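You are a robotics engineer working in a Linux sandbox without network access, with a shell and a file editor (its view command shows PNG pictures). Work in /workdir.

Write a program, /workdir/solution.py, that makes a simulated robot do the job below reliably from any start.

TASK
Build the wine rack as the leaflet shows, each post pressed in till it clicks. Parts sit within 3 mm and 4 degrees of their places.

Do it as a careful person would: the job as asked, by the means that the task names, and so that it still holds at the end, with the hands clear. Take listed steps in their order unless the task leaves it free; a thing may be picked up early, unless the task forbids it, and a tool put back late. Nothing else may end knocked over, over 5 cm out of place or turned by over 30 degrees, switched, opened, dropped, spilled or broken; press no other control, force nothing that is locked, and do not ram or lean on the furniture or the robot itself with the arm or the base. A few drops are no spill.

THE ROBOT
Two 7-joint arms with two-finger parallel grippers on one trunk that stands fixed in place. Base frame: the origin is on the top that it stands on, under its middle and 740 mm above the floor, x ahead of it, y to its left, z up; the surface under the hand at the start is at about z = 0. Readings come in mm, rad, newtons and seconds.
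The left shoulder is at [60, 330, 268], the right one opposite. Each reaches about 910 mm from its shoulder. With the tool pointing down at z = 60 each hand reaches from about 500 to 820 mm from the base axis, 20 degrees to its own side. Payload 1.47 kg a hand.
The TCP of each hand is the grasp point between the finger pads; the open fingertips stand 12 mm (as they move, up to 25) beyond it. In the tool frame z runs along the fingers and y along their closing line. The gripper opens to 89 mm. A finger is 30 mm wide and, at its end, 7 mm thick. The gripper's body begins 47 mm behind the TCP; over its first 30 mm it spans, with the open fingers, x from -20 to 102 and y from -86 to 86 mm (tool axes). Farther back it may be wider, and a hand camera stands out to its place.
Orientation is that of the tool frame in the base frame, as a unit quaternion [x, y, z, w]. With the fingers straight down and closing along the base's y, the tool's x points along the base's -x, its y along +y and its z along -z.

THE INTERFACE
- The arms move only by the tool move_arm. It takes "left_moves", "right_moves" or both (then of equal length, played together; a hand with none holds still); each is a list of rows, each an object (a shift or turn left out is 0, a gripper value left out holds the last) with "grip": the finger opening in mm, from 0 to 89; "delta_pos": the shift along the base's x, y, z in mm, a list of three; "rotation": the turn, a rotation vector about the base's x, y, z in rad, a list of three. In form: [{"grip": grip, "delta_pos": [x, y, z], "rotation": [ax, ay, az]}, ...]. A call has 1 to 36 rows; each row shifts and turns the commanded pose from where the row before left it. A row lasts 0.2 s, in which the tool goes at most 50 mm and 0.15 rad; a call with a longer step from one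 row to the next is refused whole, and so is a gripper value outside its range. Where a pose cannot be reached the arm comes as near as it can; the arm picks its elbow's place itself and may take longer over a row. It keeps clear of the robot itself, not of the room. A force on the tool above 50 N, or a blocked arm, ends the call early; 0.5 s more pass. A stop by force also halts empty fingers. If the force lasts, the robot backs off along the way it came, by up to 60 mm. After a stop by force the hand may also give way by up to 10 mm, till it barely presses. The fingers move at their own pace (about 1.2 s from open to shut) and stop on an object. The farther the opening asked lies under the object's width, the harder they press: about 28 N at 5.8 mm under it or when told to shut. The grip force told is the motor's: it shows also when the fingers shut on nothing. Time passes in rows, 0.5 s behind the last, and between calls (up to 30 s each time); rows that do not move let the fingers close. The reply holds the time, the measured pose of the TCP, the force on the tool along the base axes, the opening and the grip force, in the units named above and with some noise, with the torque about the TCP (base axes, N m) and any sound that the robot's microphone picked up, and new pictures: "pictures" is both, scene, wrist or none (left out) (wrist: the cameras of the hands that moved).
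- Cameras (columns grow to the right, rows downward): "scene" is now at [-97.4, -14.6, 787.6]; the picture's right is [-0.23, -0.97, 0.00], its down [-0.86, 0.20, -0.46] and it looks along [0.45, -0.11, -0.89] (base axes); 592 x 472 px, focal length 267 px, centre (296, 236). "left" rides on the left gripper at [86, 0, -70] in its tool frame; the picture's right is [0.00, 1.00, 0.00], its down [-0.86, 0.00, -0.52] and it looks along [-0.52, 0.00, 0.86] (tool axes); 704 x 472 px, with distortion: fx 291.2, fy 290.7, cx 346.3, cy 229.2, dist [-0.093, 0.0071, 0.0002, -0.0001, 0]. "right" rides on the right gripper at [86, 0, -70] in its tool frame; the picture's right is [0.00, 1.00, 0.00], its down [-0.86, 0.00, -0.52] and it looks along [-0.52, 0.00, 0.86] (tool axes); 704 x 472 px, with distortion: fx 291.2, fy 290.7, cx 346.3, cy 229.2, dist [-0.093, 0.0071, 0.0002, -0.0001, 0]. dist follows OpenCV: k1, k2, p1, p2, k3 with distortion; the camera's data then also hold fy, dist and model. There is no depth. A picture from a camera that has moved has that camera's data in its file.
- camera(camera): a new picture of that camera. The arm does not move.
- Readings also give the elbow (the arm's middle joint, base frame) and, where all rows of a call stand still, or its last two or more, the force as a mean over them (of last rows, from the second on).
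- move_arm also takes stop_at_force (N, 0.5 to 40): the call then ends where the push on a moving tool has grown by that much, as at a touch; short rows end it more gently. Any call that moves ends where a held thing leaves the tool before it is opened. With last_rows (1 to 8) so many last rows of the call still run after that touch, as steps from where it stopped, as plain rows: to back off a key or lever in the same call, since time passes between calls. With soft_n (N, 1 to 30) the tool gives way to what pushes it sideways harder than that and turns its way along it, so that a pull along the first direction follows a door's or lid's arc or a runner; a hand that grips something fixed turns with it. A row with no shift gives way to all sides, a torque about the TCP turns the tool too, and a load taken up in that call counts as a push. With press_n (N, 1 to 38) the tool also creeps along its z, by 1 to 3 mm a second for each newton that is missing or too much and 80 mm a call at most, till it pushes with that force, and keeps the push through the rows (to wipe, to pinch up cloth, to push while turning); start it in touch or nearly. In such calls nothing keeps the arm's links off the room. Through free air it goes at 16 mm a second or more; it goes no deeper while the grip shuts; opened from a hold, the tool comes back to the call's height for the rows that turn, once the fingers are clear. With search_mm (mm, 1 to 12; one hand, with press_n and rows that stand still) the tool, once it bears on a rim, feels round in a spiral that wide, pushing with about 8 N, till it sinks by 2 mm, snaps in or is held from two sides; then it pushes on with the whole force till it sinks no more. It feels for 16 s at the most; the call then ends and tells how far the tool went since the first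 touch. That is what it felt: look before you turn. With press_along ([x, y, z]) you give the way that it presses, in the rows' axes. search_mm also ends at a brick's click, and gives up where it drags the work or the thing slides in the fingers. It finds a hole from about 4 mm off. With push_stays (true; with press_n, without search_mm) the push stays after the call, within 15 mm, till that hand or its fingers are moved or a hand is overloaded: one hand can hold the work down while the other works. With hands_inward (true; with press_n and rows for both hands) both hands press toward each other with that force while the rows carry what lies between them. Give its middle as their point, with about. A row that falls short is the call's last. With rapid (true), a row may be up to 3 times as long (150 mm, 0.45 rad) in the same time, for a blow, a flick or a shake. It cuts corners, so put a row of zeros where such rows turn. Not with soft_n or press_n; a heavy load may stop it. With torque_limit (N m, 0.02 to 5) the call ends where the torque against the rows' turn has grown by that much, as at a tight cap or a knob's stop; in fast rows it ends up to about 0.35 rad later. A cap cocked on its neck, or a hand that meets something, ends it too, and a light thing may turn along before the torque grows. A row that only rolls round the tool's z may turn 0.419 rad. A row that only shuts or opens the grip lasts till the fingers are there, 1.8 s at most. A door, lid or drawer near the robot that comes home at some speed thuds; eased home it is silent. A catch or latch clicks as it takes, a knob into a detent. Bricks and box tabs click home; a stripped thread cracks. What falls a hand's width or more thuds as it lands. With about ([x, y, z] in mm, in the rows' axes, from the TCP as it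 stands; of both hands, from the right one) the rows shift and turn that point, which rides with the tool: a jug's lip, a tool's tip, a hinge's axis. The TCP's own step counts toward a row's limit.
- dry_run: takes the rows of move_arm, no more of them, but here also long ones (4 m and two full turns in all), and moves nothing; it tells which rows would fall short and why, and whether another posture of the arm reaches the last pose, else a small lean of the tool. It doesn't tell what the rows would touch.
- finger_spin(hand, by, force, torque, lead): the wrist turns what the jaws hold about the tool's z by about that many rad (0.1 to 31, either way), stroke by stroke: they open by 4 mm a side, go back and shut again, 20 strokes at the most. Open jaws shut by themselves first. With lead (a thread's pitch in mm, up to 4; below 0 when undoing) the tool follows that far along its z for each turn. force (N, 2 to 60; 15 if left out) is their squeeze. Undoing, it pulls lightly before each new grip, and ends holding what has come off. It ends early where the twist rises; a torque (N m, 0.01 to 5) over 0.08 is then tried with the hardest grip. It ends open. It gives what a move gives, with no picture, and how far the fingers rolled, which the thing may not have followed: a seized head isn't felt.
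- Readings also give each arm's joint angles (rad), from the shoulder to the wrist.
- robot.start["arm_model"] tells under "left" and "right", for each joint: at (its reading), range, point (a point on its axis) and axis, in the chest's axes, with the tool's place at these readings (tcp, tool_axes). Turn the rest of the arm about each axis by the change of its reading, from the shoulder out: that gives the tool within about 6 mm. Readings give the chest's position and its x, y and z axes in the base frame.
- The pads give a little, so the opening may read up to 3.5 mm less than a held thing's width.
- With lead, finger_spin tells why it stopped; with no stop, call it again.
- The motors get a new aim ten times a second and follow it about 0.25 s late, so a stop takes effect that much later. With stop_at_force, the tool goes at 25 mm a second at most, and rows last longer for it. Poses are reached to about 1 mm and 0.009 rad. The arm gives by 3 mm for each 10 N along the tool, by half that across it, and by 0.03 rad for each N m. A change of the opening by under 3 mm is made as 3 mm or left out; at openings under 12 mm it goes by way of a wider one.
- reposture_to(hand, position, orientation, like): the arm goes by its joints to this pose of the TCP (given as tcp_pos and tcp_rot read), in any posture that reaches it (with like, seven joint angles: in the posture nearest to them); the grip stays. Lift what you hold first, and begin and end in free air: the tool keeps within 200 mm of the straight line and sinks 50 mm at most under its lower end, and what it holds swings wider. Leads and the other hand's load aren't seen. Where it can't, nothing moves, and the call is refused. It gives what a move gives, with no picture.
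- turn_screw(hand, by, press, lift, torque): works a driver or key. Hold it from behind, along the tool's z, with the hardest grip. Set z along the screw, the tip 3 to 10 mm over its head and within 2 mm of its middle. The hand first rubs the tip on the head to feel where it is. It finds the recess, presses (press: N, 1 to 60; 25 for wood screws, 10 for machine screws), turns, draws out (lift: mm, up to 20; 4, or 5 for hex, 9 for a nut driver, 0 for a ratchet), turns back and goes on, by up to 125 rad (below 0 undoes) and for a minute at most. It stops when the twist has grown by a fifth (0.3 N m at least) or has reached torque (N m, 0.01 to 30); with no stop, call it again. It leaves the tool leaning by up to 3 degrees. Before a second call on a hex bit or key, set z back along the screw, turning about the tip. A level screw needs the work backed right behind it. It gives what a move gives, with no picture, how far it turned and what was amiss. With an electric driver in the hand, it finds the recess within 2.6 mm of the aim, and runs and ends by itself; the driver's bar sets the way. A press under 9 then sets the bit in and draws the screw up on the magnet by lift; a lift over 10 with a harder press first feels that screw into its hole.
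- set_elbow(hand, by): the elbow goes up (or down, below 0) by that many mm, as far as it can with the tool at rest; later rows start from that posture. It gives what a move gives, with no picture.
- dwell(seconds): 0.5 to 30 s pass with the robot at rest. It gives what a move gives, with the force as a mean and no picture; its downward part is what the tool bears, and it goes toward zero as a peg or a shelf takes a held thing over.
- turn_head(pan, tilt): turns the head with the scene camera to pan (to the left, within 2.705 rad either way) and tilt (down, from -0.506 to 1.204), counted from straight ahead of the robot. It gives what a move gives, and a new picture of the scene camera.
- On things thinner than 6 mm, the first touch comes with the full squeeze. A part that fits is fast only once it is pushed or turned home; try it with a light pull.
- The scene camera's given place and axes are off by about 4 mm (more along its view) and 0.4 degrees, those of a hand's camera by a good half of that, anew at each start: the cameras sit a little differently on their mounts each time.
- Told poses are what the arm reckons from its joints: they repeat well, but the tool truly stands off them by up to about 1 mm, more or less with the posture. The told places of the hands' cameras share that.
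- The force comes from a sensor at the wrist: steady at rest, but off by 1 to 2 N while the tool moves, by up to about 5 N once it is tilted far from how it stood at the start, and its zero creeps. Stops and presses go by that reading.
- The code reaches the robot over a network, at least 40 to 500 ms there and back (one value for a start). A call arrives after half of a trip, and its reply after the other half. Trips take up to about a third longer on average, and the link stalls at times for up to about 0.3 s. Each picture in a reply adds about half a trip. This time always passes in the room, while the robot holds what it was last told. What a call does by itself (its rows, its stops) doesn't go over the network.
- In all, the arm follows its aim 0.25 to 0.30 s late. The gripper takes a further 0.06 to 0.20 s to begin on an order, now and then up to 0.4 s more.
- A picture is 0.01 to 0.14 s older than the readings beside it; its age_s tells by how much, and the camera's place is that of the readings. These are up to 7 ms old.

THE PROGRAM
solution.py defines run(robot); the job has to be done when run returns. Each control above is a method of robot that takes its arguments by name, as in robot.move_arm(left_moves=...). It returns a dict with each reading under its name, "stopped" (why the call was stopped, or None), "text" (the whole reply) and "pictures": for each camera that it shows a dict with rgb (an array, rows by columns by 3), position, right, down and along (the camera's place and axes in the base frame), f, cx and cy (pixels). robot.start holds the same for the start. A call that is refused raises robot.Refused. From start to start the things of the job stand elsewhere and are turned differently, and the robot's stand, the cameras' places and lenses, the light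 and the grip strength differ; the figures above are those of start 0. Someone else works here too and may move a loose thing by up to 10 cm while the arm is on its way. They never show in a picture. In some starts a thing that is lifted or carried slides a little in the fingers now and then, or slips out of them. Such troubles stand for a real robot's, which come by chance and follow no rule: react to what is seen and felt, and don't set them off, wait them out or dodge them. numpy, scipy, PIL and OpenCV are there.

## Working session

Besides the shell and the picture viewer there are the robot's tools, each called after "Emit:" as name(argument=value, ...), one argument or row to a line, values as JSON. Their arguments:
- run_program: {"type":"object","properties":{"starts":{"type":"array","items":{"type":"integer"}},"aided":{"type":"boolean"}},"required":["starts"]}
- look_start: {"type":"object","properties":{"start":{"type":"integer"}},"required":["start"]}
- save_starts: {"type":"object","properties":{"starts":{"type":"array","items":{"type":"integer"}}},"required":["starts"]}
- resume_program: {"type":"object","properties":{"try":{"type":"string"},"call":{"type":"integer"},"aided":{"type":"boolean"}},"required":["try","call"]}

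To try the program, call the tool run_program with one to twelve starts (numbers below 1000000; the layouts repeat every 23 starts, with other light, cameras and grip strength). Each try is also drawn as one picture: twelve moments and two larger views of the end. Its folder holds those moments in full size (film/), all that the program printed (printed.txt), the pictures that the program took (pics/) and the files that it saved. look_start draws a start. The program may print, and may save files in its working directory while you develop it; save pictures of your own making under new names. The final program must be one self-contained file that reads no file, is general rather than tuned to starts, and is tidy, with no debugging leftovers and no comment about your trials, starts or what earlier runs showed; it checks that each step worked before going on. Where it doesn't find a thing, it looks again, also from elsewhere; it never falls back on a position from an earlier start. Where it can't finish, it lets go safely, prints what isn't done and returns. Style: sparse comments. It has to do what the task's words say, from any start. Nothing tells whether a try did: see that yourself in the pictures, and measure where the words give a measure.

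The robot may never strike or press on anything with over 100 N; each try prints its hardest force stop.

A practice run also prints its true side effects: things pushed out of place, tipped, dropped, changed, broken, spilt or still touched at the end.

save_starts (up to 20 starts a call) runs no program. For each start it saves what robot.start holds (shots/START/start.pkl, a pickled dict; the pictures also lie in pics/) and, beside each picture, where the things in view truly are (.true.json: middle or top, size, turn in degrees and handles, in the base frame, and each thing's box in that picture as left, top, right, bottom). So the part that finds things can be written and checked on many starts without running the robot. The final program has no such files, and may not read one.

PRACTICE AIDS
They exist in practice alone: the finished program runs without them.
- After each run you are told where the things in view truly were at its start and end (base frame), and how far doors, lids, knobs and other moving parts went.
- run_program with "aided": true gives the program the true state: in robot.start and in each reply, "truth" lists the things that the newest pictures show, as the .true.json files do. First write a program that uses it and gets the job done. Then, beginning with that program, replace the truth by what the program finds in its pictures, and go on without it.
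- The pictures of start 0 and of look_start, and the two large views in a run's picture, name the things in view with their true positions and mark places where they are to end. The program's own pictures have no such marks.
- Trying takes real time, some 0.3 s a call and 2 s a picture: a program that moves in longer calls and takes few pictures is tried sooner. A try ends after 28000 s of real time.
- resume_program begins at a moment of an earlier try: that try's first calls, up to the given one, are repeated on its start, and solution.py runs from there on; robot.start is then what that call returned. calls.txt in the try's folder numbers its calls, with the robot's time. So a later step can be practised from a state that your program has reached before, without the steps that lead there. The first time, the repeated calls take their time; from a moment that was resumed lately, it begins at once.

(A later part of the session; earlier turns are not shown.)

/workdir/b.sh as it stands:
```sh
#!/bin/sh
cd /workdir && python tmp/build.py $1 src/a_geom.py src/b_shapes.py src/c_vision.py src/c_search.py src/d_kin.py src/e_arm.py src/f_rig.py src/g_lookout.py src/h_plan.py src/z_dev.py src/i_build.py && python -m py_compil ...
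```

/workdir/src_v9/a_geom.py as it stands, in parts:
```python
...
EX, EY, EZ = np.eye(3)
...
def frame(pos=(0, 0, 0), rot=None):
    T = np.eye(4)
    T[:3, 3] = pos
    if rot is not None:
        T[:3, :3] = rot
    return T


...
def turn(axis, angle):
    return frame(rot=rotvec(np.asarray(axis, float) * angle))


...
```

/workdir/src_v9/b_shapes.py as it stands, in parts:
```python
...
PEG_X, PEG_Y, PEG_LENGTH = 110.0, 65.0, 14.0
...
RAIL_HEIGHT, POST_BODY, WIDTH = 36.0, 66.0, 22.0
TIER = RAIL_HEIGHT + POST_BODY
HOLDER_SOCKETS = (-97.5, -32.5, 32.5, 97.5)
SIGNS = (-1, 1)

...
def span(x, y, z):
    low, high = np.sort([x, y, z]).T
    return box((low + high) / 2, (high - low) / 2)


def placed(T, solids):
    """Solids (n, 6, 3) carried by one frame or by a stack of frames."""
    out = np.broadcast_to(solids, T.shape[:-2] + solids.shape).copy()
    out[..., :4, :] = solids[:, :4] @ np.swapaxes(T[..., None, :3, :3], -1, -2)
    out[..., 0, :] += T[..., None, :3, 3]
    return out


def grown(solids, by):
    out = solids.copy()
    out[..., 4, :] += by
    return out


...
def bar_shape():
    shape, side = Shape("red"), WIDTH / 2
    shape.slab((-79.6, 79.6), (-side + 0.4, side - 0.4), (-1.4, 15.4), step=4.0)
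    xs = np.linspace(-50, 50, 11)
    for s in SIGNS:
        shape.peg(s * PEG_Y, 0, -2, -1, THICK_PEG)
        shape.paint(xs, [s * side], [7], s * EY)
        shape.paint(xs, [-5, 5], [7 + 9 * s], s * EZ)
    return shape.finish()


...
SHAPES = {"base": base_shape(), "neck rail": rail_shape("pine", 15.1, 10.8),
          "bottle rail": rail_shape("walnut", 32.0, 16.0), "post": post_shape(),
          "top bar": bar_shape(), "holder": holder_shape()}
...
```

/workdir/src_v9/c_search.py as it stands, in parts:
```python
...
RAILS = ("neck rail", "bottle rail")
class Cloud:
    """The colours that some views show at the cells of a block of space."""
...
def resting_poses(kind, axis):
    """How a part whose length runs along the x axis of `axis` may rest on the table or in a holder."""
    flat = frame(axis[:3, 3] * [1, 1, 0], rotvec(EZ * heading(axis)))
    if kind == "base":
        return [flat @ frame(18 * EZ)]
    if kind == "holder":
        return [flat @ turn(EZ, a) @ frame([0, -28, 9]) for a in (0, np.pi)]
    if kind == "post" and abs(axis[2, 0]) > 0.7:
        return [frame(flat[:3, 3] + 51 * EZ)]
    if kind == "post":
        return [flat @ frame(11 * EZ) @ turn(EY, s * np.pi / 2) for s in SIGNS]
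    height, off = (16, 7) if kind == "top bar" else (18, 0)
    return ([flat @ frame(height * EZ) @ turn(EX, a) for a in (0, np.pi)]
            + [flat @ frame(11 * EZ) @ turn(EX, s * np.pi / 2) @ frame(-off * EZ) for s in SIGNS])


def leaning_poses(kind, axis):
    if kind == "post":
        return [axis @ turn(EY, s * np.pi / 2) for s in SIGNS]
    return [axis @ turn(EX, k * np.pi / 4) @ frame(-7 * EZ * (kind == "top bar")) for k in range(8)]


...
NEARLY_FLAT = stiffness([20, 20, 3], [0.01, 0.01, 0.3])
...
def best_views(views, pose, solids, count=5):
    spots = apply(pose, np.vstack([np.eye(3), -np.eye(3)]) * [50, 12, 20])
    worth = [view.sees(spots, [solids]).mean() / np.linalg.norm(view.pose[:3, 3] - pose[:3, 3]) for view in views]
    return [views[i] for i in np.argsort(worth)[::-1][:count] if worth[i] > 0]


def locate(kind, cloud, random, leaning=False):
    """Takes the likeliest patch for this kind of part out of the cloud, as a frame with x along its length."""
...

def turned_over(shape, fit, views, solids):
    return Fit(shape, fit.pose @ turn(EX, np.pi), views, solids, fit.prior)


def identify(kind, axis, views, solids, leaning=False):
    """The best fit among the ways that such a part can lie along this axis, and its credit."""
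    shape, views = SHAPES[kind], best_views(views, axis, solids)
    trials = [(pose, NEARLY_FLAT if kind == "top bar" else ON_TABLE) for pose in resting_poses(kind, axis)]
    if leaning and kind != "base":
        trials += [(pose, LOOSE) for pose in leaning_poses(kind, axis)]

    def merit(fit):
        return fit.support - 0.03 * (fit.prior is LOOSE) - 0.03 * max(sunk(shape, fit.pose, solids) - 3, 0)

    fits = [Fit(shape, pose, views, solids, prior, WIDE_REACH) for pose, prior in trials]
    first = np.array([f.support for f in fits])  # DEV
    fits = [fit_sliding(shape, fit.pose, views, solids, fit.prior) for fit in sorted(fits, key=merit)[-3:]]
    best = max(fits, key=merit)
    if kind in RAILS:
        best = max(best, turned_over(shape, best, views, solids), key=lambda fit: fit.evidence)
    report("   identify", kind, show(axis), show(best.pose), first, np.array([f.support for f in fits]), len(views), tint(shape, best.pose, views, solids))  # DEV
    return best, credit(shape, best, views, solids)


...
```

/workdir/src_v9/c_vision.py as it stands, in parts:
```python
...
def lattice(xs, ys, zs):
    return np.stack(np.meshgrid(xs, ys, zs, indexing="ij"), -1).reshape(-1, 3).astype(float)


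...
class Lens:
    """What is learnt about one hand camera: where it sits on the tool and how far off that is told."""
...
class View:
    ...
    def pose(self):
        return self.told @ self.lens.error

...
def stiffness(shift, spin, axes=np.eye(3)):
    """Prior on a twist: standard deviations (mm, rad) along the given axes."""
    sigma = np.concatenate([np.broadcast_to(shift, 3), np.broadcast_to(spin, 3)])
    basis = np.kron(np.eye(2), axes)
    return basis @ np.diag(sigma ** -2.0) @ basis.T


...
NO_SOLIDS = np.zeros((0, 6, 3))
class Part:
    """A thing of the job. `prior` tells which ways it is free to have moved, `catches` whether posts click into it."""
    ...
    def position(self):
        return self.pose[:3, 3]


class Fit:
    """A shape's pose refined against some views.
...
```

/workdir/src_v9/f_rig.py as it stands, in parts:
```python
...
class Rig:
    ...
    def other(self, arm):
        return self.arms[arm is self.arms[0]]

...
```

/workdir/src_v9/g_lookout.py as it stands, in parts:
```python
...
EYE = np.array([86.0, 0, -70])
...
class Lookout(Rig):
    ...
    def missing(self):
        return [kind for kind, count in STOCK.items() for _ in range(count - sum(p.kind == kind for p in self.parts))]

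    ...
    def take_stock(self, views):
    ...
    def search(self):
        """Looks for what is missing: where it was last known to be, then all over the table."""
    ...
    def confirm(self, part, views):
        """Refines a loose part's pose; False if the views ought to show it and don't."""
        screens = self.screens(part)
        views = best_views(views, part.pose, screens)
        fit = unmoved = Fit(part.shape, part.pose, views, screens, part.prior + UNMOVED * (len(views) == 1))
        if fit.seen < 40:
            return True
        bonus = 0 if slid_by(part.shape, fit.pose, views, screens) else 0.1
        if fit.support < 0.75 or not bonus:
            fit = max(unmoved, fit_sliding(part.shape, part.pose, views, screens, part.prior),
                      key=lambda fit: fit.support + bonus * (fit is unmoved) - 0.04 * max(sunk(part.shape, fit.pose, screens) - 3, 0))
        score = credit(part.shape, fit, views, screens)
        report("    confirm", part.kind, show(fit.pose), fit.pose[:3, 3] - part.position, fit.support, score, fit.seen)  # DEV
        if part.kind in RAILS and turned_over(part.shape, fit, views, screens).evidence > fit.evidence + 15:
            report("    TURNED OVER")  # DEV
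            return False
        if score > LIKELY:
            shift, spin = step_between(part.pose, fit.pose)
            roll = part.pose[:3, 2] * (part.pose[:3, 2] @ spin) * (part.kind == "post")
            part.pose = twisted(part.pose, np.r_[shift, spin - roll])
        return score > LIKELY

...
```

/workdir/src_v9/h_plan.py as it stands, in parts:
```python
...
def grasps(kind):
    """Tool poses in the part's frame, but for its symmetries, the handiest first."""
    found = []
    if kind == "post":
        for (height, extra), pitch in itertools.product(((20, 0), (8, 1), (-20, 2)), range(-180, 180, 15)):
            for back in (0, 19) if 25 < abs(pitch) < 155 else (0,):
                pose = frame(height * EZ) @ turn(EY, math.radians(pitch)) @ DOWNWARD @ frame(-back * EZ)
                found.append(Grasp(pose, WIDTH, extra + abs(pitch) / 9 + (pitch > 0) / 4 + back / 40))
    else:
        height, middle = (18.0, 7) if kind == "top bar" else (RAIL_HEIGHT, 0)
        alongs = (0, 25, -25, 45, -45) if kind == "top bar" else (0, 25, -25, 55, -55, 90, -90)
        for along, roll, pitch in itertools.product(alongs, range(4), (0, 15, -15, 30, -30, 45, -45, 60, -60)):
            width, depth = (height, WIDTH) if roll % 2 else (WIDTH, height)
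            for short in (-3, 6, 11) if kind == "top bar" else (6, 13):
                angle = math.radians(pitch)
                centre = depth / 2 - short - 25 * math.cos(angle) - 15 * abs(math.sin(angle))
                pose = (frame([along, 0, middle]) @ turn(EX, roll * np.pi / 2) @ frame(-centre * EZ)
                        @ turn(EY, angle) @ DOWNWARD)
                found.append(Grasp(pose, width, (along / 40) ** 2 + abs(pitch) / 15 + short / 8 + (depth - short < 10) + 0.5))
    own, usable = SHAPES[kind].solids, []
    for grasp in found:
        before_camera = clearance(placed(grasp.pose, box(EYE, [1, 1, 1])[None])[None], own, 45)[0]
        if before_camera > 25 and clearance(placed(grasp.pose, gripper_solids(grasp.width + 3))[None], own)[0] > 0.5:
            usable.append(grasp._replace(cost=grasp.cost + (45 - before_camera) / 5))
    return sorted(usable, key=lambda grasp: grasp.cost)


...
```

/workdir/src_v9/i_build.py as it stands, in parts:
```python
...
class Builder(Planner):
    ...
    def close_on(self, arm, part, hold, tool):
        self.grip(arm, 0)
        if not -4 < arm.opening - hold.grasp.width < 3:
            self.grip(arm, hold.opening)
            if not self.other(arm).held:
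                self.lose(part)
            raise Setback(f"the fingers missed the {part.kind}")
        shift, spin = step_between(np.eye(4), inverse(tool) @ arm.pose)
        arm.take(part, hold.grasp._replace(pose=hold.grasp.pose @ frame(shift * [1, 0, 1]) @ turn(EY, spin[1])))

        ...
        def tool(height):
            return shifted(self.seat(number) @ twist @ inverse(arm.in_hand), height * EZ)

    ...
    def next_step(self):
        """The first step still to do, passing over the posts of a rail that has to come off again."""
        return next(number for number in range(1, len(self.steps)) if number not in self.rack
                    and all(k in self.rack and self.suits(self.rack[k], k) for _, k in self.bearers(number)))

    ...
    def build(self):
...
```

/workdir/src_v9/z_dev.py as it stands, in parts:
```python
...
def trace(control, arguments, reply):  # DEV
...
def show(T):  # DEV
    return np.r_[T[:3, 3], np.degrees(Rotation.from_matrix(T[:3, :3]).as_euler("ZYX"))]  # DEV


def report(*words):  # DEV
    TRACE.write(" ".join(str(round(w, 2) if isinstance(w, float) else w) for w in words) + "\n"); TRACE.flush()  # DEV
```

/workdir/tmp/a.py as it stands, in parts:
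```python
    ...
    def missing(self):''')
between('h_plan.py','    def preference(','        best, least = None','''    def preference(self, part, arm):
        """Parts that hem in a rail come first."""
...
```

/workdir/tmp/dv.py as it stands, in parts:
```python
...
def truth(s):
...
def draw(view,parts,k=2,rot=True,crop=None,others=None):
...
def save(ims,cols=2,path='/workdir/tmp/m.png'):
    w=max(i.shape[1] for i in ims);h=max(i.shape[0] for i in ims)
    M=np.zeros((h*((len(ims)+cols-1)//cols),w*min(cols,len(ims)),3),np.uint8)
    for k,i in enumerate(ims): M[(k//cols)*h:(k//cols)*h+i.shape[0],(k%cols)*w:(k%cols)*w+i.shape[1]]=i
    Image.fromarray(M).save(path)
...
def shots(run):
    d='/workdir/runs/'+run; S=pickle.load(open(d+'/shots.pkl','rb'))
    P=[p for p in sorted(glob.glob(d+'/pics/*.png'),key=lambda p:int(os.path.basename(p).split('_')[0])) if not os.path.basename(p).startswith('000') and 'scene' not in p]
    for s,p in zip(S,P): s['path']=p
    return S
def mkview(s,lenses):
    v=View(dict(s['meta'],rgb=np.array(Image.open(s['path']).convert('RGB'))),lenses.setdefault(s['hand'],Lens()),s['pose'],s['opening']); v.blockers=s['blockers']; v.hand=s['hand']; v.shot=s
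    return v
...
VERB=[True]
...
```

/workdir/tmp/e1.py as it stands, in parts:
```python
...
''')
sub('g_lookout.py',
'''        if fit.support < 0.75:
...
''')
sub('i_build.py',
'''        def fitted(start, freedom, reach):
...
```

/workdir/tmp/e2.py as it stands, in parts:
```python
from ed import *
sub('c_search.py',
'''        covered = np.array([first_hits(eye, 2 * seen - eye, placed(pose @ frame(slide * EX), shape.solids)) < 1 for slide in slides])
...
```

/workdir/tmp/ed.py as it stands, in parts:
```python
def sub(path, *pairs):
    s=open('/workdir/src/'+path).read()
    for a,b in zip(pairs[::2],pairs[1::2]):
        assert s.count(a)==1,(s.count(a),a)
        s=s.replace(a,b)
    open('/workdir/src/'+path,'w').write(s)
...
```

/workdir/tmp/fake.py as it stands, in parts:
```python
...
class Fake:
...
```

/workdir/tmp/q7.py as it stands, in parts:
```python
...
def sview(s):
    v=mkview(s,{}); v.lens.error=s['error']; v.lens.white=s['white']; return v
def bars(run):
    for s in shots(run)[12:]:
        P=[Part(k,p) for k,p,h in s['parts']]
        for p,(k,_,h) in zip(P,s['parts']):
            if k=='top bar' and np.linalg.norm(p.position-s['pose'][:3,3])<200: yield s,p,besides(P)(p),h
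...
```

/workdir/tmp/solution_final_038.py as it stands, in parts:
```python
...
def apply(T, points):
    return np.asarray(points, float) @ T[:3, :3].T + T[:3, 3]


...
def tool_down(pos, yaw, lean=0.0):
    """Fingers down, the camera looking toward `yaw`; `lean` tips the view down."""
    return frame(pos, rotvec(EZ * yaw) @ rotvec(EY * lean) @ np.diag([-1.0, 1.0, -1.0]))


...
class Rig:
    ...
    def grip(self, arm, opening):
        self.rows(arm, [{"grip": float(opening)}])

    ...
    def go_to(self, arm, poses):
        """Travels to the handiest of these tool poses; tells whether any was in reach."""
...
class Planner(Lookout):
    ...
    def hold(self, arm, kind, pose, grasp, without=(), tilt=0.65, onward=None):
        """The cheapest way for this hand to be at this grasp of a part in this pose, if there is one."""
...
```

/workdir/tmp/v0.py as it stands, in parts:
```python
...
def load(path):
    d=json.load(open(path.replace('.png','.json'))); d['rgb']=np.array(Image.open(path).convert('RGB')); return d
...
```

View /workdir/tmp/m.png

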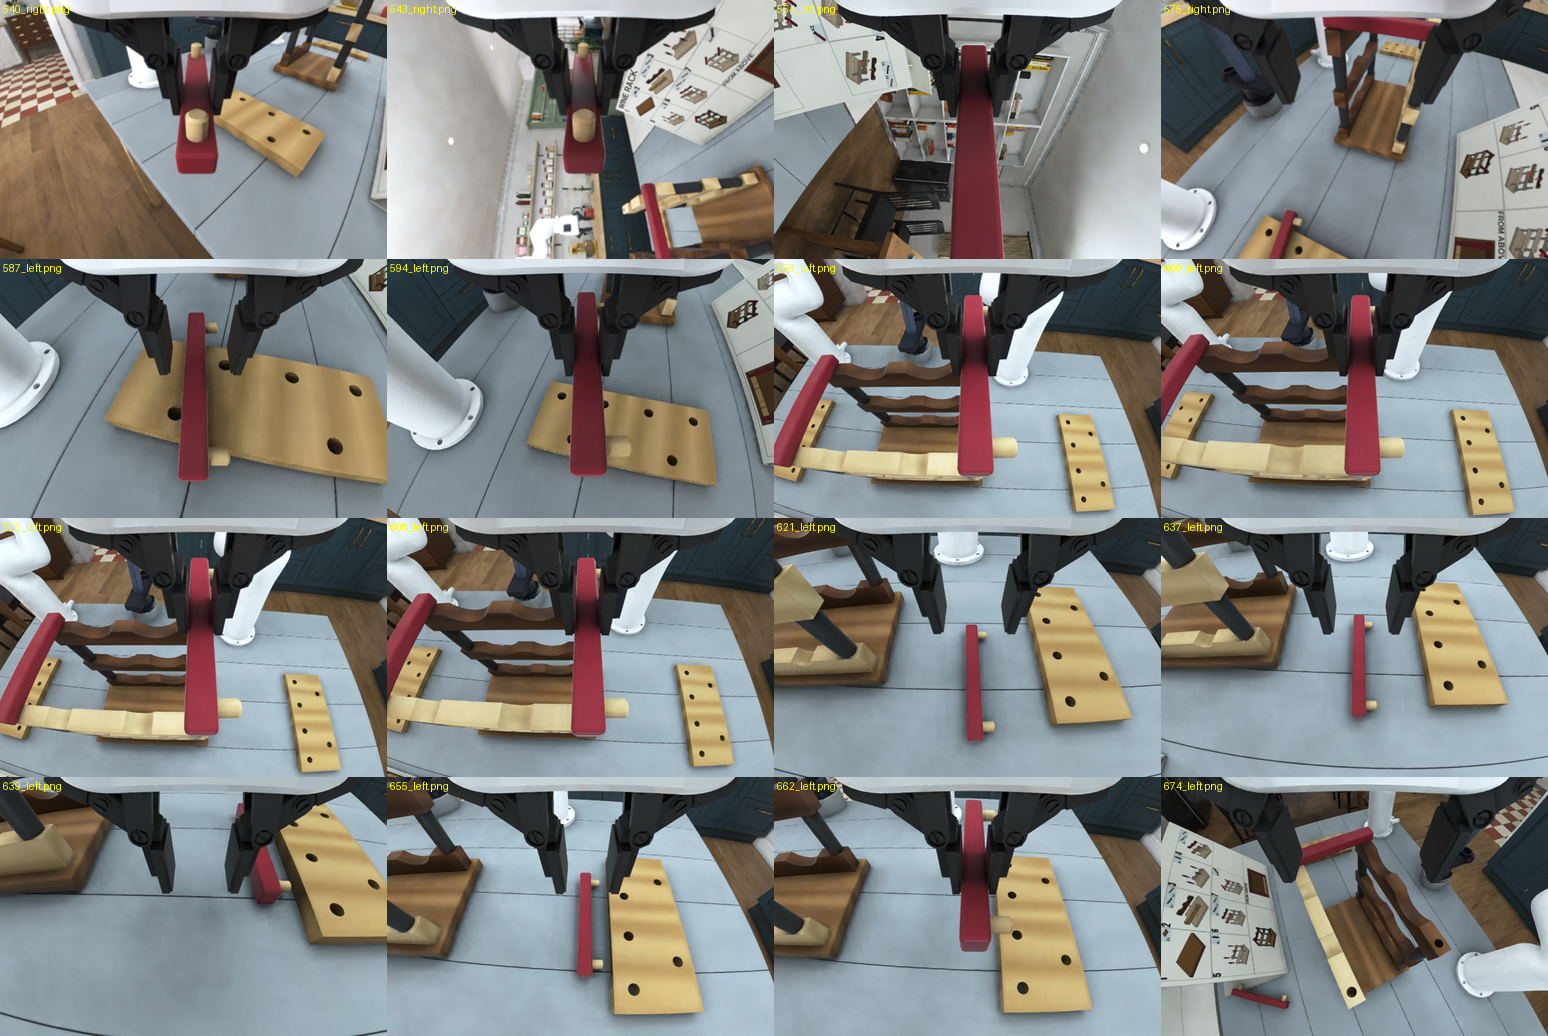

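```bash
cd /workdir; python - <<'EOF'
import glob,re,collections,numpy as np
W=collections.defaultdict(list)
for f in glob.glob('runs/03[2-7]_*/trace.txt'):
    kind=None
    for l in open(f):
        m=re.match(r'STEP \d+ (.*) call',l)
        if m: kind=m.group(1)
        m=re.search(r'1 rows \[0 0 0\] 0.0  -> .* w([\d.]+)',l)
        if m and float(m.group(1))>5: W[kind].append(float(m.group(1)))
for k,w in W.items(): print(k,sorted(collections.Counter(np.round(np.array(w)*2)/2).items()))
EOF
cat tmp/c3.py | head -40; cat tmp/q8.py | head -50; cat src/z_dev.py; ls runs/038_start221/pics/*.png | sed 's/.*\///; s/.png//' | sort -n | tr '\n' ' ' | cut -c1-300;  ls runs/038_start221/pics/*.png | sed 's/.*\///; s/.png//' | sort -n | tail -25 | tr '\n' ' '
```

```text
neck rail [(np.float64(22.0), 188), (np.float64(36.0), 1)]
bottle rail [(np.float64(22.0), 184), (np.float64(36.0), 2)]
post [(np.float64(21.5), 186), (np.float64(22.0), 276)]
top bar [(np.float64(18.0), 10), (np.float64(22.0), 133), (np.float64(22.5), 2)]
from fake import *
import g_lookout; from g_lookout import *
g_lookout.report=c_search.report; g_lookout.show=show
def stock(s,name=None):
    V=views(name or f'010_start{s}'); L=Lookout(Fake(s)); L.take_stock(V); return V,L
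if __name__=='__main__':
  VERB[0]=len(sys.argv)==2
  for s in map(int,sys.argv[1:]):
    t=time.time(); V,L=stock(s,'008_start12' if s==12 else None); T=truth(s); print('==',s,round(time.time()-t),L.missing(),[np.r_[v.lens.error[:3,3],1000*Rotation.from_matrix(v.lens.error[:3,:3]).as_rotvec()] for v in (V[0],V[-1])])
    for k in STOCK:
        P=[p for p in L.parts if p.kind==k]; E=[]
        for p in P:
            q=min([q for q in T if q.kind==k],key=lambda q:np.linalg.norm(q.position-p.position)); E.append(p.position-q.position)
            if k=='top bar': print('     ',show(p.pose),q.tilt)
        print('  ',k,np.array([p.score for p in P]),np.mean(E,0),np.abs(E).max(0))
from q7 import *
from multiprocessing import Pool
def job(run):
    out=[]; VERB[0]=False
    for s,p,o,h in bars(run):
        v=sview(s); f=Fit(p.shape,p.pose,[v],o,stiffness([1.5,1.5,.2],[.01,.01,.05]))
        if f.seen<40 or f.support<.8: continue
        t=time.time()
        r=[slid_by(p.shape,f.pose@frame(-d*EX),[v],o) for d in (0,-10,10,-20,20,-60,60)]
        out.append((run,s['n'],h,r,(time.time()-t)/7))
    return out
if __name__=='__main__':
    runs=[os.path.basename(r) for r in sorted(glob.glob('/workdir/runs/032_*'))]
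    R=sum(Pool(2).map(job,runs),[])
    A=np.array([r[3] for r in R]); D=np.array((0,-10,10,-20,20,-60,60))
    print(len(R),(np.abs(A-D)<=4).mean(0),(A==0).mean(0),np.mean([r[4] for r in R]))
    for r in R:
        if (np.abs(np.array(r[3])-D)>4).any(): print(r[:3],[int(x) for x in r[3]])
import pickle, time  # DEV
np.set_printoptions(precision=2, suppress=True, linewidth=200)  # DEV
SHOTS, CALLS, T0, TRACE = [], [0], time.time(), open("trace.txt", "w")  # DEV


def trace(control, arguments, reply):  # DEV
    CALLS[0] += 1  # DEV
    h = arguments.get("hand") or ("left" if "left_moves" in arguments else "right")  # DEV
    rows = arguments.get(h + "_moves", [])  # DEV
    opts = {k: v for k, v in arguments.items() if k not in ("hand", "position", "orientation", "like", "left_moves", "right_moves")}  # DEV
    extra = [l for l in reply["text"].split("\n") if not l.startswith(("left_", "right_", "chest", "head", "clock", "left joints", "right joints"))]  # DEV
    what = "rep dq %.2f" % np.abs(np.array(arguments["like"]) - reply[h + "_joint angles"]).max() if "like" in arguments else "%d rows %s %s" % (len(rows), np.round(np.sum([r.get("delta_pos", [0, 0, 0]) for r in rows], 0), 1), rows[0].get("grip", "") if rows else "")  # DEV
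    TRACE.write("   #%d t=%.0f/%.0f %s %s %s -> %s F%s w%.1f %s" % (CALLS[0], reply["clock"], time.time() - T0, h, what, opts or "", reply[h + "_tcp_pos"], reply[h + "_force"], reply[h + "_gripper_width"], extra or "") + "\n"); TRACE.flush()  # DEV


def keep_picture(rig, arm, picture, view, reply):  # DEV
    CALLS[0] += 1  # DEV
    meta = {k: v for k, v in picture.items() if k != "rgb"}  # DEV
    view.number = CALLS[0]  # DEV
    SHOTS.append(dict(n=CALLS[0], truth=reply.get("truth"), hand=arm.name, meta=meta, pose=arm.pose, opening=arm.opening, blockers=view.blockers, error=arm.lens.error, white=arm.lens.white, grasp=arm.grasp.pose if arm.held else None, parts=[(p.kind, p.pose, p is arm.held) for p in rig.parts]))  # DEV
    pickle.dump(SHOTS, open("shots.pkl", "wb"))  # DEV


def show(T):  # DEV
    return np.r_[T[:3, 3], np.degrees(Rotation.from_matrix(T[:3, :3]).as_euler("ZYX"))]  # DEV


def report(*words):  # DEV
    TRACE.write(" ".join(str(round(w, 2) if isinstance(w, float) else w) for w in words) + "\n"); TRACE.flush()  # DEV
000_left 000_right 000_scene 010_left 012_left 015_left 020_left 022_left 025_left 034_right 036_right 039_right 044_right 046_right 049_right 058_right 061_right 067_right 071_right 073_right 079_right 084_right 086_right 092_right 095_right 098_right 103_right 108_right 110_right 116_right 120_rig
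637_left 639_left 643_left 646_left 648_left 650_left 655_left 657_left 662_left 668_left 670_left 672_left 674_left 679_left 681_left 683_left 685_left 689_left 691_left 696_left 700_left 711_right 717_right 719_right 727_right 
```

```bash
cd /workdir/tmp && cat q7.py | head -30; cat fake.py | head -30; cat > w1.py <<'EOF'
from fake import *
import g_lookout; from g_lookout import *
g_lookout.report=c_search.report; g_lookout.show=show
MOUNT=frame(EYE,Rotation.from_matrix(np.array([[0,1,0],[-.857,0,-.515],[-.515,0,.857]]).T).as_matrix())
S0=shots('037_start211')[0]; m=S0['meta']
MOUNT=inverse(S0['pose'])@frame(m['position'],Rotation.from_matrix(np.array([m['right'],m['down'],m['along']]).T).as_matrix())
LEN={}
def pv(run,name,opening=89):
    p=f'/workdir/runs/{run}/pics/{name}'; j=json.load(open(p+'.json')); j['rgb']=np.array(Image.open(p+'.png').convert('RGB'))
    told=frame(j['position'],Rotation.from_matrix(np.array([j['right'],j['down'],j['along']]).T).as_matrix())
    return View(j,LEN.setdefault(name.split('_')[1],Lens()),told@inverse(MOUNT),opening)
def names(run): return sorted([os.path.basename(p)[:-4] for p in glob.glob(f'/workdir/runs/{run}/pics/*.png') if not os.path.basename(p).startswith('000')],key=lambda n:int(n.split('_')[0]))
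if __name__=='__main__':
    run='038_start221'; VERB[0]=False
    V=[pv(run,n) for n in names(run)[:12]]
    L=Lookout(Fake(221%23)); L.take_stock(V); print(L.missing())
    pickle.dump(({h:(l.error,l.white) for h,l in LEN.items()},[(p.kind,p.pose) for p in L.parts],L.table,L.scenery),open('w221.pkl','wb'))
EOF
python w1.py
```

```text
from dv import *
import c_search
def sview(s):
    v=mkview(s,{}); v.lens.error=s['error']; v.lens.white=s['white']; return v
def bars(run):
    for s in shots(run)[12:]:
        P=[Part(k,p) for k,p,h in s['parts']]
        for p,(k,_,h) in zip(P,s['parts']):
            if k=='top bar' and np.linalg.norm(p.position-s['pose'][:3,3])<200: yield s,p,besides(P)(p),h
if __name__=='__main__':
    ims=[]
    for s,p,o,h in bars(sys.argv[1]):
        v=sview(s); VERB[0]=False
        r=slid_by(p.shape,p.pose,[v],o)
        if r:
            print(s['n'],r,h)
            im=np.array(Image.open(s['path']).convert('RGB'))
            spots=apply(p.pose, lattice(np.arange(-190, 191, 2), [0], [7])); seen=spots[v.sees(spots,[o])]
            red=tones(v.colours_at(seen), v.white) @ [0, 1, -1]
            for u,x in zip(v.project(seen),red): cv2.circle(im,tuple(int(a) for a in u),1,(0,255,0) if x>.4 else (0,0,255),-1)
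            ims.append(im)
    save(ims[:4])
from dv import *
from f_rig import *
import f_rig
f_rig.trace=lambda *a:None; f_rig.keep_picture=lambda *a:None
class Fake:
    class Refused(Exception): pass
    def __init__(s,n):
        s.start=pickle.load(open(f'/workdir/shots/{n%23}/start.pkl','rb')); s.state=dict(s.start); s.t=0; s.n=0
        chest=frame(s.start['chest position'],np.array(s.start['chest axes']).T)
        s.K={h:Kinematics(s.start['arm_model'][h],chest) for h in HANDS}; s.state['stopped']=None
    def put(s,h,q):
        T=s.K[h].forward(q); s.state.update({h+'_joint angles':list(q),h+'_tcp_pos':list(T[:3,3]),h+'_tcp_rot':list(Rotation.from_matrix(T[:3,:3]).as_quat()),'text':''}); s.n+=1; return dict(s.state)
    def reposture_to(s,hand,position,orientation,like):
        s.t+=.8+1.2*np.abs(np.array(like)-s.state[hand+'_joint angles']).max(); return s.put(hand,np.array(like))
    def move_arm(s,left_moves=None,right_moves=None,**kw):
        h='left' if left_moves else 'right'; q=np.array(s.state[h+'_joint angles']); T=s.K[h].forward(q); P=[]
        for r in left_moves or right_moves:
            T=frame(T[:3,3]+r.get('delta_pos',[0,0,0]),rotvec(r.get('rotation',[0,0,0]))@T[:3,:3]); P.append(T)
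            if 'grip' in r: s.state[h+'_gripper_width']=max(r['grip'],22)
        s.t+=.5+.2*len(P); q0=q; path=s.K[h].follow(q,P); q=path[-1]; assert np.isfinite(q).all() and s.K[h].slack(q)>0, (h,q0,path,show(P[0]),show(P[-1]))
        return s.put(h,q)
[]
```

```bash
cd /workdir/tmp && cat > w2.py <<'EOF'
from w1 import *
run='038_start221'; E,P,table,scen=pickle.load(open('w221.pkl','rb'))
for h in E: LEN[h]=Lens(); LEN[h].error,LEN[h].white=E[h]
H=np.concatenate([grown(Part(k,p).solids,-.5) for k,p in P if k=='holder'])
bar=SHAPES['top bar']
def rolls(pose): return [pose@frame(7*EZ)@turn(EX,k*np.pi/2)@frame(-7*EZ) for k in range(4)]
def table_(pose,V,o,prior):
    F=[Fit(bar,p,V,o,prior) for p in rolls(pose)]
    print('   ',' | '.join('%.2f %4.0f %4.0f'%(f.support,f.evidence,f.seen) for f in F)); return F
if __name__=='__main__':
    V=[pv(run,n) for n in '560_left 562_left 564_left 566_left 572_right 575_right 577_right 579_right'.split()]
    base=[p for k,p in P if k=='base'][0]
    rack=placed(base,span((-126,126),(-81,81),(0,265))[None])
    cloud=Cloud(V,[150,-420,5],[600,0,120],np.concatenate([H,rack,scen[:-1]]),table)
    axis=locate('top bar',cloud,np.random.default_rng(0),True)
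    fit,sc=identify('top bar',axis,V,H,True); print(sc)
    B=best_views(V,fit.pose,H); F=table_(fit.pose,B,H,fit.prior)
    for n in ('585_left','587_left'):
        v=pv(run,n,44); G=table_(fit.pose,[v],H,fit.prior)
    save([draw(v,[Part('top bar',g.pose)],k=2,rot=False,others=lambda p:H) for g in G])
    for n in ('594_left','598_left','600_left'):
        v=pv(run,n,18)
        for z in (20,):
            table_(v.tool@inverse(frame([0,0,z])@turn(EY,np.pi)),[v],NO_SOLIDS,stiffness([5,.4,5],[.006,.12,.006],v.tool[:3,:3]))
EOF
python w2.py
```

```text
      red -2 8.6 [10.]
      red 0 7.0 [7.]
      red 0 7.0 [7.]
   identify top bar [ 286.72 -291.28   34.47  103.11   -0.8    -0.26] [ 293.39 -291.22   27.31  102.97   -0.36  -90.96] [0.53 0.29 0.4  0.35 0.57 0.62 0.64 0.34 0.48 0.54 0.77 0.43] [0.57 0.61 0.76] 5 0.89
0.7642682940318677
    0.77  180  676 | 0.61   57  518 | 0.61   75  666 | 0.50   -2  793
    0.92   37   87 | 0.69   16   83 | 0.57    7   95 | 0.44   -6  102
    0.84   37  107 | 0.60   15  144 | 0.52    3  109 | 0.40  -16  164Traceback (most recent call last):
  File "/workdir/tmp/w2.py", line 20, in <module>
    save([draw(v,[Part('top bar',g.pose)],k=2,rot=False,others=lambda p:H) for g in G])
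          ~~~~^^^^^^^^^^^^^^^^^^^^^^^^^^^^^^^^^^^^^^^^^^^^^^^^^^^^^^^^^^^^
  File "/workdir/tmp/dv.py", line 29, in draw
    m=Matches(view,p.shape,p.pose,besides(others or parts)(p),1.0)
                                  ~~~~~~~~~~~~~~~~~~~~~~~~^^^
  File "/workdir/tmp/dv.py", line 25, in <lambda>
    return lambda p: np.concatenate([NO_SOLIDS]+[grown(o.solids,-.5) for o in parts if o is not p])
                                                                              ^^^^^
TypeError: 'function' object is not iterable
```

```bash
cd /workdir/tmp && sed -i '/^    save(\[draw/d' w2.py && python w2.py | tail -3; cat > w3.py <<'EOF'
from q7 import *
from multiprocessing import Pool
bar=SHAPES['top bar']
def rolls(pose): return [pose@frame(7*EZ)@turn(EX,k*np.pi/2)@frame(-7*EZ) for k in range(4)]
def job(run):
    out=[]; VERB[0]=False
    for s,p,o,h in bars(run):
        v=sview(s); prior=stiffness([0.8, 0.4, 5], [0.006, 0.12, 0.006],v.tool[:3,:3]) if h else NEARLY_FLAT
        f=Fit(bar,p.pose,[v],o,prior if h else prior+stiffness([1.5, 1.5, 0.2], [0.01, 0.01, 0.05]))
        if f.seen<40 or f.support<.6: continue
        F=[Fit(bar,q,[v],o,f.prior) for q in rolls(f.pose)[1:]]
        out.append((run,s['n'],'held' if h else 'seat' if p.position[2]>200 else 'loose',round(p.pose[2,2]),f.support,f.evidence,[g.evidence for g in F],[g.support for g in F]))
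    return out
if __name__=='__main__':
    runs=[os.path.basename(r) for r in sorted(glob.glob('/workdir/runs/03[2457]_*'))]
    R=sum(Pool(2).map(job,runs),[]); pickle.dump(R,open('w3.pkl','wb'))
    for kind in ('loose','held','seat'):
        A=[r for r in R if r[2]==kind]; d=np.array([max(r[6])-r[5] for r in A]); e=np.array([max(r[7])-r[4] for r in A])
        print(kind,len(A),np.percentile(d,[0,10,50,90,97,100]),np.percentile(e,[0,10,50,90,97,100]))
        for r in A:
            if max(r[6])-r[5]>2: print('   ',r[:4],np.array(r[4:6]),np.array(r[6]),np.array(r[7]))
EOF
python w3.py | head -50
```

```text
    0.70   12   58 | 0.69   16   88 | 0.39  -11  101 | 0.84   31   90
    0.75   14   57 | 0.69   16   88 | 0.44   -6   95 | 0.76   24   92
    0.77   15   57 | 0.62   11   89 | 0.45   -5   95 | 0.77   24   92
loose 637 [-36.62 -28.62 -22.77 -10.38  -6.57   6.38] [-0.51 -0.38 -0.27 -0.11 -0.02  0.31]
    ('032_start171', 70, 'loose', 1) [0.6  4.67] [11.05 -1.26  9.8 ] [0.91 0.48 0.77]
    ('032_start171', 357, 'loose', 1) [ 0.74 19.66] [22.97  9.52 24.15] [0.69 0.58 0.73]
    ('035_start199', 209, 'loose', 1) [0.65 6.16] [-0.85 11.03 -0.71] [0.47 0.72 0.48]
held 329 [-32.5  -23.84 -14.82  -6.98  -5.05  -1.81] [-0.45 -0.36 -0.26 -0.14  0.03  0.07]
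seat 104 [-30.65 -29.49 -26.23 -21.43 -18.42 -11.08] [-0.41 -0.38 -0.36 -0.28 -0.17 -0.15]
```

```bash
cd /workdir/tmp && python - <<'EOF'
from ed import sub
sub('c_search.py', '''def turned_over(shape, fit, views, solids):
    return Fit(shape, fit.pose @ turn(EX, np.pi), views, solids, fit.prior)
''', '''def turned_over(kind, fit, views, solids):
    """The best fit with another face up, for a part that would then look much the same."""
    middle, quarters = (BAR_MIDDLE, (1, 2, 3)) if kind == "top bar" else (0, (2,) if kind in RAILS else ())
    poses = [fit.pose @ frame(middle * EZ) @ turn(EX, k * np.pi / 2) @ frame(-middle * EZ) for k in quarters]
    fits = [Fit(SHAPES[kind], pose, views, solids, fit.prior) for pose in poses]
    return max(fits, key=lambda other: other.evidence, default=fit)
''', '''    if kind in RAILS:
        best = max(best, turned_over(shape, best, views, solids), key=lambda fit: fit.evidence)
''', '''    best = max(best, turned_over(kind, best, views, solids), key=lambda fit: fit.evidence)
''', '''(16, 7) if kind == "top bar"''', '''(16, BAR_MIDDLE) if kind == "top bar"''',
'''frame(-7 * EZ * (kind == "top bar"))''', '''frame(-BAR_MIDDLE * EZ * (kind == "top bar"))''',
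'''lattice(np.arange(-190, 191, 2), [0], [7]))''', '''lattice(np.arange(-190, 191, 2), [0], [BAR_MIDDLE]))''')
sub('b_shapes.py', '''TIER = RAIL_HEIGHT + POST_BODY
''', '''TIER = RAIL_HEIGHT + POST_BODY
BAR_MIDDLE = PEG_LENGTH / 2
''', '''[s * side], [7], s * EY)''', '''[s * side], [BAR_MIDDLE], s * EY)''', '''[7 + 9 * s]''', '''[BAR_MIDDLE + 9 * s]''')
sub('h_plan.py', '''(18.0, 7) if kind''', '''(18.0, BAR_MIDDLE) if kind''')
sub('g_lookout.py', '''        if part.kind in RAILS and turned_over(part.shape, fit, views, screens).evidence > fit.evidence + 15:
''', '''        if turned_over(part.kind, fit, views, screens).evidence > fit.evidence + (15 if part.kind in RAILS else 8):
''')
sub('i_build.py', '''if not -4 < arm.opening''', '''if not -3.5 < arm.opening''')
EOF
cat > w4.py <<'EOF'
from c3 import *
from multiprocessing import Pool
orig=c_search.turned_over; LOG=[]
def spy(kind,fit,views,solids):
    r=orig(kind,fit,views,solids)
    if kind=='top bar': LOG.append(round(r.evidence-fit.evidence))
    return r
c_search.turned_over=spy
def job(run):
    VERB[0]=False; s=int(run.split('start')[1]); LOG.clear()
    S=shots(run); n=sum(not x['parts'] for x in S); Ls={}
    V=[mkview(x,Ls) for x in S[:n]]; L=Lookout(Fake(s)); L.take_stock(V); T=truth(s); out=[]
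    for p in L.parts:
        if p.kind=='top bar':
            q=min([q for q in T if q.kind==p.kind],key=lambda q:np.linalg.norm(q.position-p.position))
            out.append('%.1fmm tilt %d/%d'%(np.linalg.norm(p.position-q.position),np.degrees(np.arccos(p.pose[2,2])),q.tilt))
    return run,L.missing(),out,list(LOG)
if __name__=='__main__':
    runs=[os.path.basename(r) for r in sorted(glob.glob('/workdir/runs/03[457]_*'))]
    for r in Pool(2).imap(job,runs): print(*r,flush=True)
EOF
timeout 570 python w4.py
```

```text
034_start187 [] ['0.8mm tilt 1/0', '1.4mm tilt 91/90'] [-107, -63, -93, -93]
034_start188 [] ['0.7mm tilt 1/0', '0.6mm tilt 0/0'] [-80, -92, -82, -104]
034_start189 [] ['0.6mm tilt 92/90', '0.5mm tilt 0/0'] [-115, -102, -137, -101]
034_start190 [] ['0.8mm tilt 1/0', '0.7mm tilt 2/2'] [-99, -92, -96, -106]
034_start191 [] ['1.7mm tilt 0/0', '0.5mm tilt 2/0'] [-69, -102, -70, -96]
034_start192 [] ['1.7mm tilt 1/0', '0.6mm tilt 0/0'] [-110, -76, -113, -89]
034_start193 [] ['1.2mm tilt 3/0', '2.0mm tilt 178/180'] [-69, -35, -97, -102]
034_start194 [] ['0.8mm tilt 1/2', '1.4mm tilt 0/0'] [-77, -84, -85, -67]
034_start195 [] ['1.9mm tilt 2/0', '0.9mm tilt 0/0'] [-74, -48, -72, -93]
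034_start196 [] ['2.1mm tilt 1/0', '538.7mm tilt 178/0'] [-55, -48, -59, -96]
034_start197 [] ['1.6mm tilt 90/90', '1.5mm tilt 179/180'] [-79, -69, -96, -76]
034_start198 [] ['0.3mm tilt 179/180', '0.7mm tilt 0/0'] [-88, -102, -100, -100]
035_start199 [] ['0.8mm tilt 0/0', '0.6mm tilt 0/0'] [-75, -92, -76, -76]
035_start200 [] ['1.1mm tilt 1/0', '0.9mm tilt 1/0'] [-98, -102, -100, -109]
035_start201 [] ['0.8mm tilt 0/0', '1.5mm tilt 2/0'] [-90, -52, -99, -60]
035_start202 [] ['2.7mm tilt 2/0', '1.9mm tilt 0/0'] [-111, -101, -108, -111]
035_start203 [] ['0.8mm tilt 2/2', '1.3mm tilt 0/0'] [-91, -86, -103, -83]
035_start204 [] ['1.2mm tilt 0/0', '1.6mm tilt 0/0'] [-102, -90, -106, -95]
035_start205 [] ['0.7mm tilt 1/0', '0.7mm tilt 1/0'] [-77, -104, -99, -98]
035_start206 [] ['1.4mm tilt 1/0', '1.1mm tilt 1/0'] [-104, -87, -93, -81]
035_start207 [] ['1.1mm tilt 1/0', '0.6mm tilt 88/90'] [-77, -94, -83, -97]
035_start208 [] ['1.2mm tilt 3/5', '0.8mm tilt 179/180'] [-91, -63, -100, -107]
035_start209 [] ['0.8mm tilt 1/0', '0.8mm tilt 178/180'] [-100, -36, -102, -56]
035_start210 [] ['1.3mm tilt 1/0', '1.2mm tilt 91/90'] [-100, -20, -101, -87]
037_start156 [] ['1.2mm tilt 2/0', '1.3mm tilt 0/0'] [-102, -115, -110, -119]
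037_start192 [] ['1.5mm tilt 1/0', '0.5mm tilt 0/0'] [-104, -78, -111, -88]
037_start202 [] ['2.3mm tilt 1/0', '2.4mm tilt 1/0'] [-98, -106, -107, -102]
037_start211 [] ['0.6mm tilt 0/0', '1.3mm tilt 1/0'] [-67, -106, -75, -126]
037_start212 [] ['1.0mm tilt 93/90', '0.1mm tilt 0/0'] [-34, -97, -138, -99]
037_start213 [] ['0.8mm tilt 1/0', '0.7mm tilt 2/2'] [-101, -78, -96, -103]
037_start214 [] ['0.9mm tilt 0/0', '0.8mm tilt 2/0'] [-79, -95, -79, -89]
037_start215 [] ['1.4mm tilt 1/0', '1.1mm tilt 0/0'] [-36, -72, -90, -89]
```

```bash
cd /workdir && cat tmp/x_drop.py tmp/x_slide.py x.sh
```

```text
from i_build import *  # DEV


class Dropper(Builder):
    def __init__(self, robot):
        super().__init__(robot)
        self.dice = np.random.default_rng(int(abs(sum(robot.start["pictures"]["scene"]["position"])) * 1000))
        d = self.dice
        self.todo = {int(d.choice([1, 2, 7, 8, 7, 8, 9, 11])), int(d.choice([13, 14, 13, 14, 15]))}
        report("DROPS", self.todo)

    def put_in(self, hold, number):
        if number in self.todo:
            self.todo.remove(number)
            arm = hold.arm
            self.travel(arm, hold.posture)
            local = self.steps[number][1][:3, 3]
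            off = EX * np.sign(local[0]) if arm.held.kind == "top bar" else EY * np.sign(local[1])
            goal = shifted(arm.pose, self.rack[0].pose[:3, :3] @ off * self.dice.uniform(36, 50))
            self.move(arm, goal)
            self.move(arm, shifted(goal, -70 * EZ))
            report("DROP", number, arm.held.kind, show(inverse(self.rack[0].pose) @ arm.held.pose))
            self.grip(arm, 50)
            self.grip(arm, 0)
        super().put_in(hold, number)


def run(robot):
    Dropper(robot).build()
from i_build import *  # DEV


class Slider(Builder):
    def __init__(self, robot):
        super().__init__(robot)
        self.dice = np.random.default_rng(int(abs(sum(robot.start["pictures"]["scene"]["position"])) * 1000))
        self.misgrip, self.misplace, self.offset = True, int(self.dice.choice([15, 16])), 0

    def close_on(self, arm, part, hold, tool):
        if part.kind == "top bar" and self.misgrip and not self.other(arm).held:
            along = (inverse(part.pose) @ tool)[0, 3]
            for d in self.dice.permutation([9, -9, 14, -14, 22, -22, 30, -30]):
                goal = shifted(tool, d * part.pose[:3, 0])
                if abs(along + d) < 36 and elbow_room(goal[None], closing_hand(hold.grasp.width, hold.opening), self.obstacles(arm, [part]))[0] > 2:
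                    self.misgrip, tool = False, goal
                    report("MISGRIP", d)
                    self.reach(arm, tool, 8)
                    break
        super().close_on(arm, part, hold, tool)

    def seat(self, number):
        return super().seat(number) @ frame(self.offset * EX)

    def put_in(self, hold, number):
        if number == self.misplace:
            d = float(self.dice.choice([-1, 1]) * self.dice.uniform(18.5, 21))
            report("MISPLACE", d)
            hold = hold._replace(tool=shifted(hold.tool, d * self.seat(number)[:3, 0]))
            self.offset = d
        try:
            super().put_in(hold, number)
            if number == self.misplace:
                self.misplace = None
        finally:
            self.offset = 0

    def sits(self, part, number):
        part.pose = self.seat(number)
        return super().sits(part, number)


def run(robot):
    Slider(robot).build()
#!/bin/sh
cd /workdir && python tmp/build.py src/a_geom.py src/b_shapes.py src/c_vision.py src/c_search.py src/d_kin.py src/e_arm.py src/f_rig.py src/g_lookout.py src/h_plan.py src/z_dev.py src/i_build.py $1 && python -m py_compile solution.py
```

```bash
cd /workdir && for f in runs/03[0-7]_*/trace.txt; do grep -B3 "SETBACK.*slipped" $f | grep -v -E "^ +(red|in hand|SLID)" | tail -n 12 | sed -E "s/ t=[0-9/]+//; s/F\[[^]]*\]//; s/\['stopped[^']*'/[stop/" | cut -c1-130 | awk '/SETBACK/{print p " <= " $3,$4; next}{p=$0}' | sed "s|^|$(basename $(dirname $f))|"; done
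```

```text
030_start144   #333 left 4 rows [ 0.  -0.1 90.1]   -> [312.9, -251.5, 140.8]  w0.0 [stop] <= bottle rail
030_start144   #365 right 4 rows [ 0.   0.  89.9]   -> [337.0, -211.6, 141.9]  w3.5 [stop] <= bottle rail
030_start149   #377 left 4 rows [-0.  -3.  89.9]   -> [355.5, 688.6, 144.8]  w0.0 [stop] <= top bar
030_start152   #50 right 4 rows [-0.1 -0.  89.9]   -> [138.0, 80.7, 142.2]  w0.0 [stop] <= neck rail
030_start152   #255 left 4 rows [ 0.  0. 90.]   -> [136.0, -141.4, 124.0]  w0.0 [stop] <= bottle rail
031_start158   #366 right rep dq 0.73  -> [451.3, -353.4, 275.7]  w0.0 ['heard: thud', 'stopped (right hand): the held thing left the tool; th <= top bar
031_start161   #314 right rep dq 1.21  -> [508.1, 52.6, 212.8]  w0.0 ['heard: thud', 'stopped (right hand): the held thing left the tool; the  <= neck rail
031_start163   #96 left rep dq 0.25  -> [408.6, 32.0, 222.4]  w0.0 ['heard: thud', 'stopped (left hand): the held thing left the tool; the com <= post slipped
031_start173   #430 left rep dq 0.02  -> [331.1, 175.6, 219.1]  w0.0 [stop] <= bottle rail
032_start159   #309 right 4 rows [ 0.   0.1 90. ]   -> [358.5, 169.3, 130.3]  w0.0 [stop] <= neck rail
032_start178   #179 left 4 rows [-0.1 -0.  89.9]   -> [322.8, 459.6, 142.5]  w0.0 [stop] <= neck rail
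033_start181   #358 right 4 rows [-0. -0. 90.]   -> [315.9, -337.5, 140.2]  w0.0 [stop] <= bottle rail
034_start188   #203 left 4 rows [ 0.  -0.1 90. ]   -> [358.3, -122.2, 134.6]  w0.0 [stop] <= bottle rail
035_start210   #315 left 4 rows [-0.1 -0.  89.9]   -> [334.5, 379.2, 142.4]  w0.0 [stop] <= neck rail
035_start210   #356 left 4 rows [ 0.1 -0.1 90. ]   -> [290.4, -248.7, 141.0]  w0.0 [stop] <= bottle rail
037_start216   #364 left rep dq 0.65  -> [376.5, -55.4, 335.0]  w0.0 ['heard: thud', 'stopped (left hand): the held thing left the tool; the c <= top bar
037_start219   #353 right rep dq 1.01  -> [429.6, -266.8, 261.3]  w0.0 ['heard: thud', 'stopped (right hand): the held thing left the tool; th <= bottle rail
037_start219   #519 left 4 rows [ 0.2 -0.6 89.9]   -> [141.2, 53.6, 61.0]  w0.0 [stop] <= top bar
037_start219   #623 right rep dq 1.58  -> [144.0, -525.4, 186.6]  w0.0 [stop] <= top bar
```

```bash
cd /workdir && cat > tmp/x_bar.py <<'EOF'
from i_build import *  # DEV


class Dropper(Builder):
    def __init__(self, robot):
        super().__init__(robot)
        self.dice = np.random.default_rng(int(abs(sum(robot.start["pictures"]["scene"]["position"])) * 1000))
        self.todo = [15, 16, 16]

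    def pick(self, part, hold):
        super().pick(part, hold)
        number, arm = self.next_step(), hold.arm
        if number in self.todo:
            self.todo.remove(number)
            holder = min((p for p in self.parts if p.kind == "holder"), key=lambda p: np.linalg.norm(p.position - part.position))
            spots = [apply(holder.pose, [self.dice.uniform(-110, 110), self.dice.uniform(-90, 60), 0]) * [1, 1, 0] + self.dice.uniform(90, 200) * EZ for _ in range(3)]
            self.go_to(arm, [tool_down(spot, self.dice.uniform(-3, 3), self.dice.uniform(-.3, .3)) @ turn(EX, self.dice.uniform(-.6, .6)) for spot in spots])
            report("DROP", number, arm.held.kind, show(arm.held.pose))
            self.grip(arm, 50)
            self.grip(arm, 0)


def run(robot):
    Dropper(robot).build()
EOF
./x.sh tmp/x_bar.py
```

```text
(no output)
```

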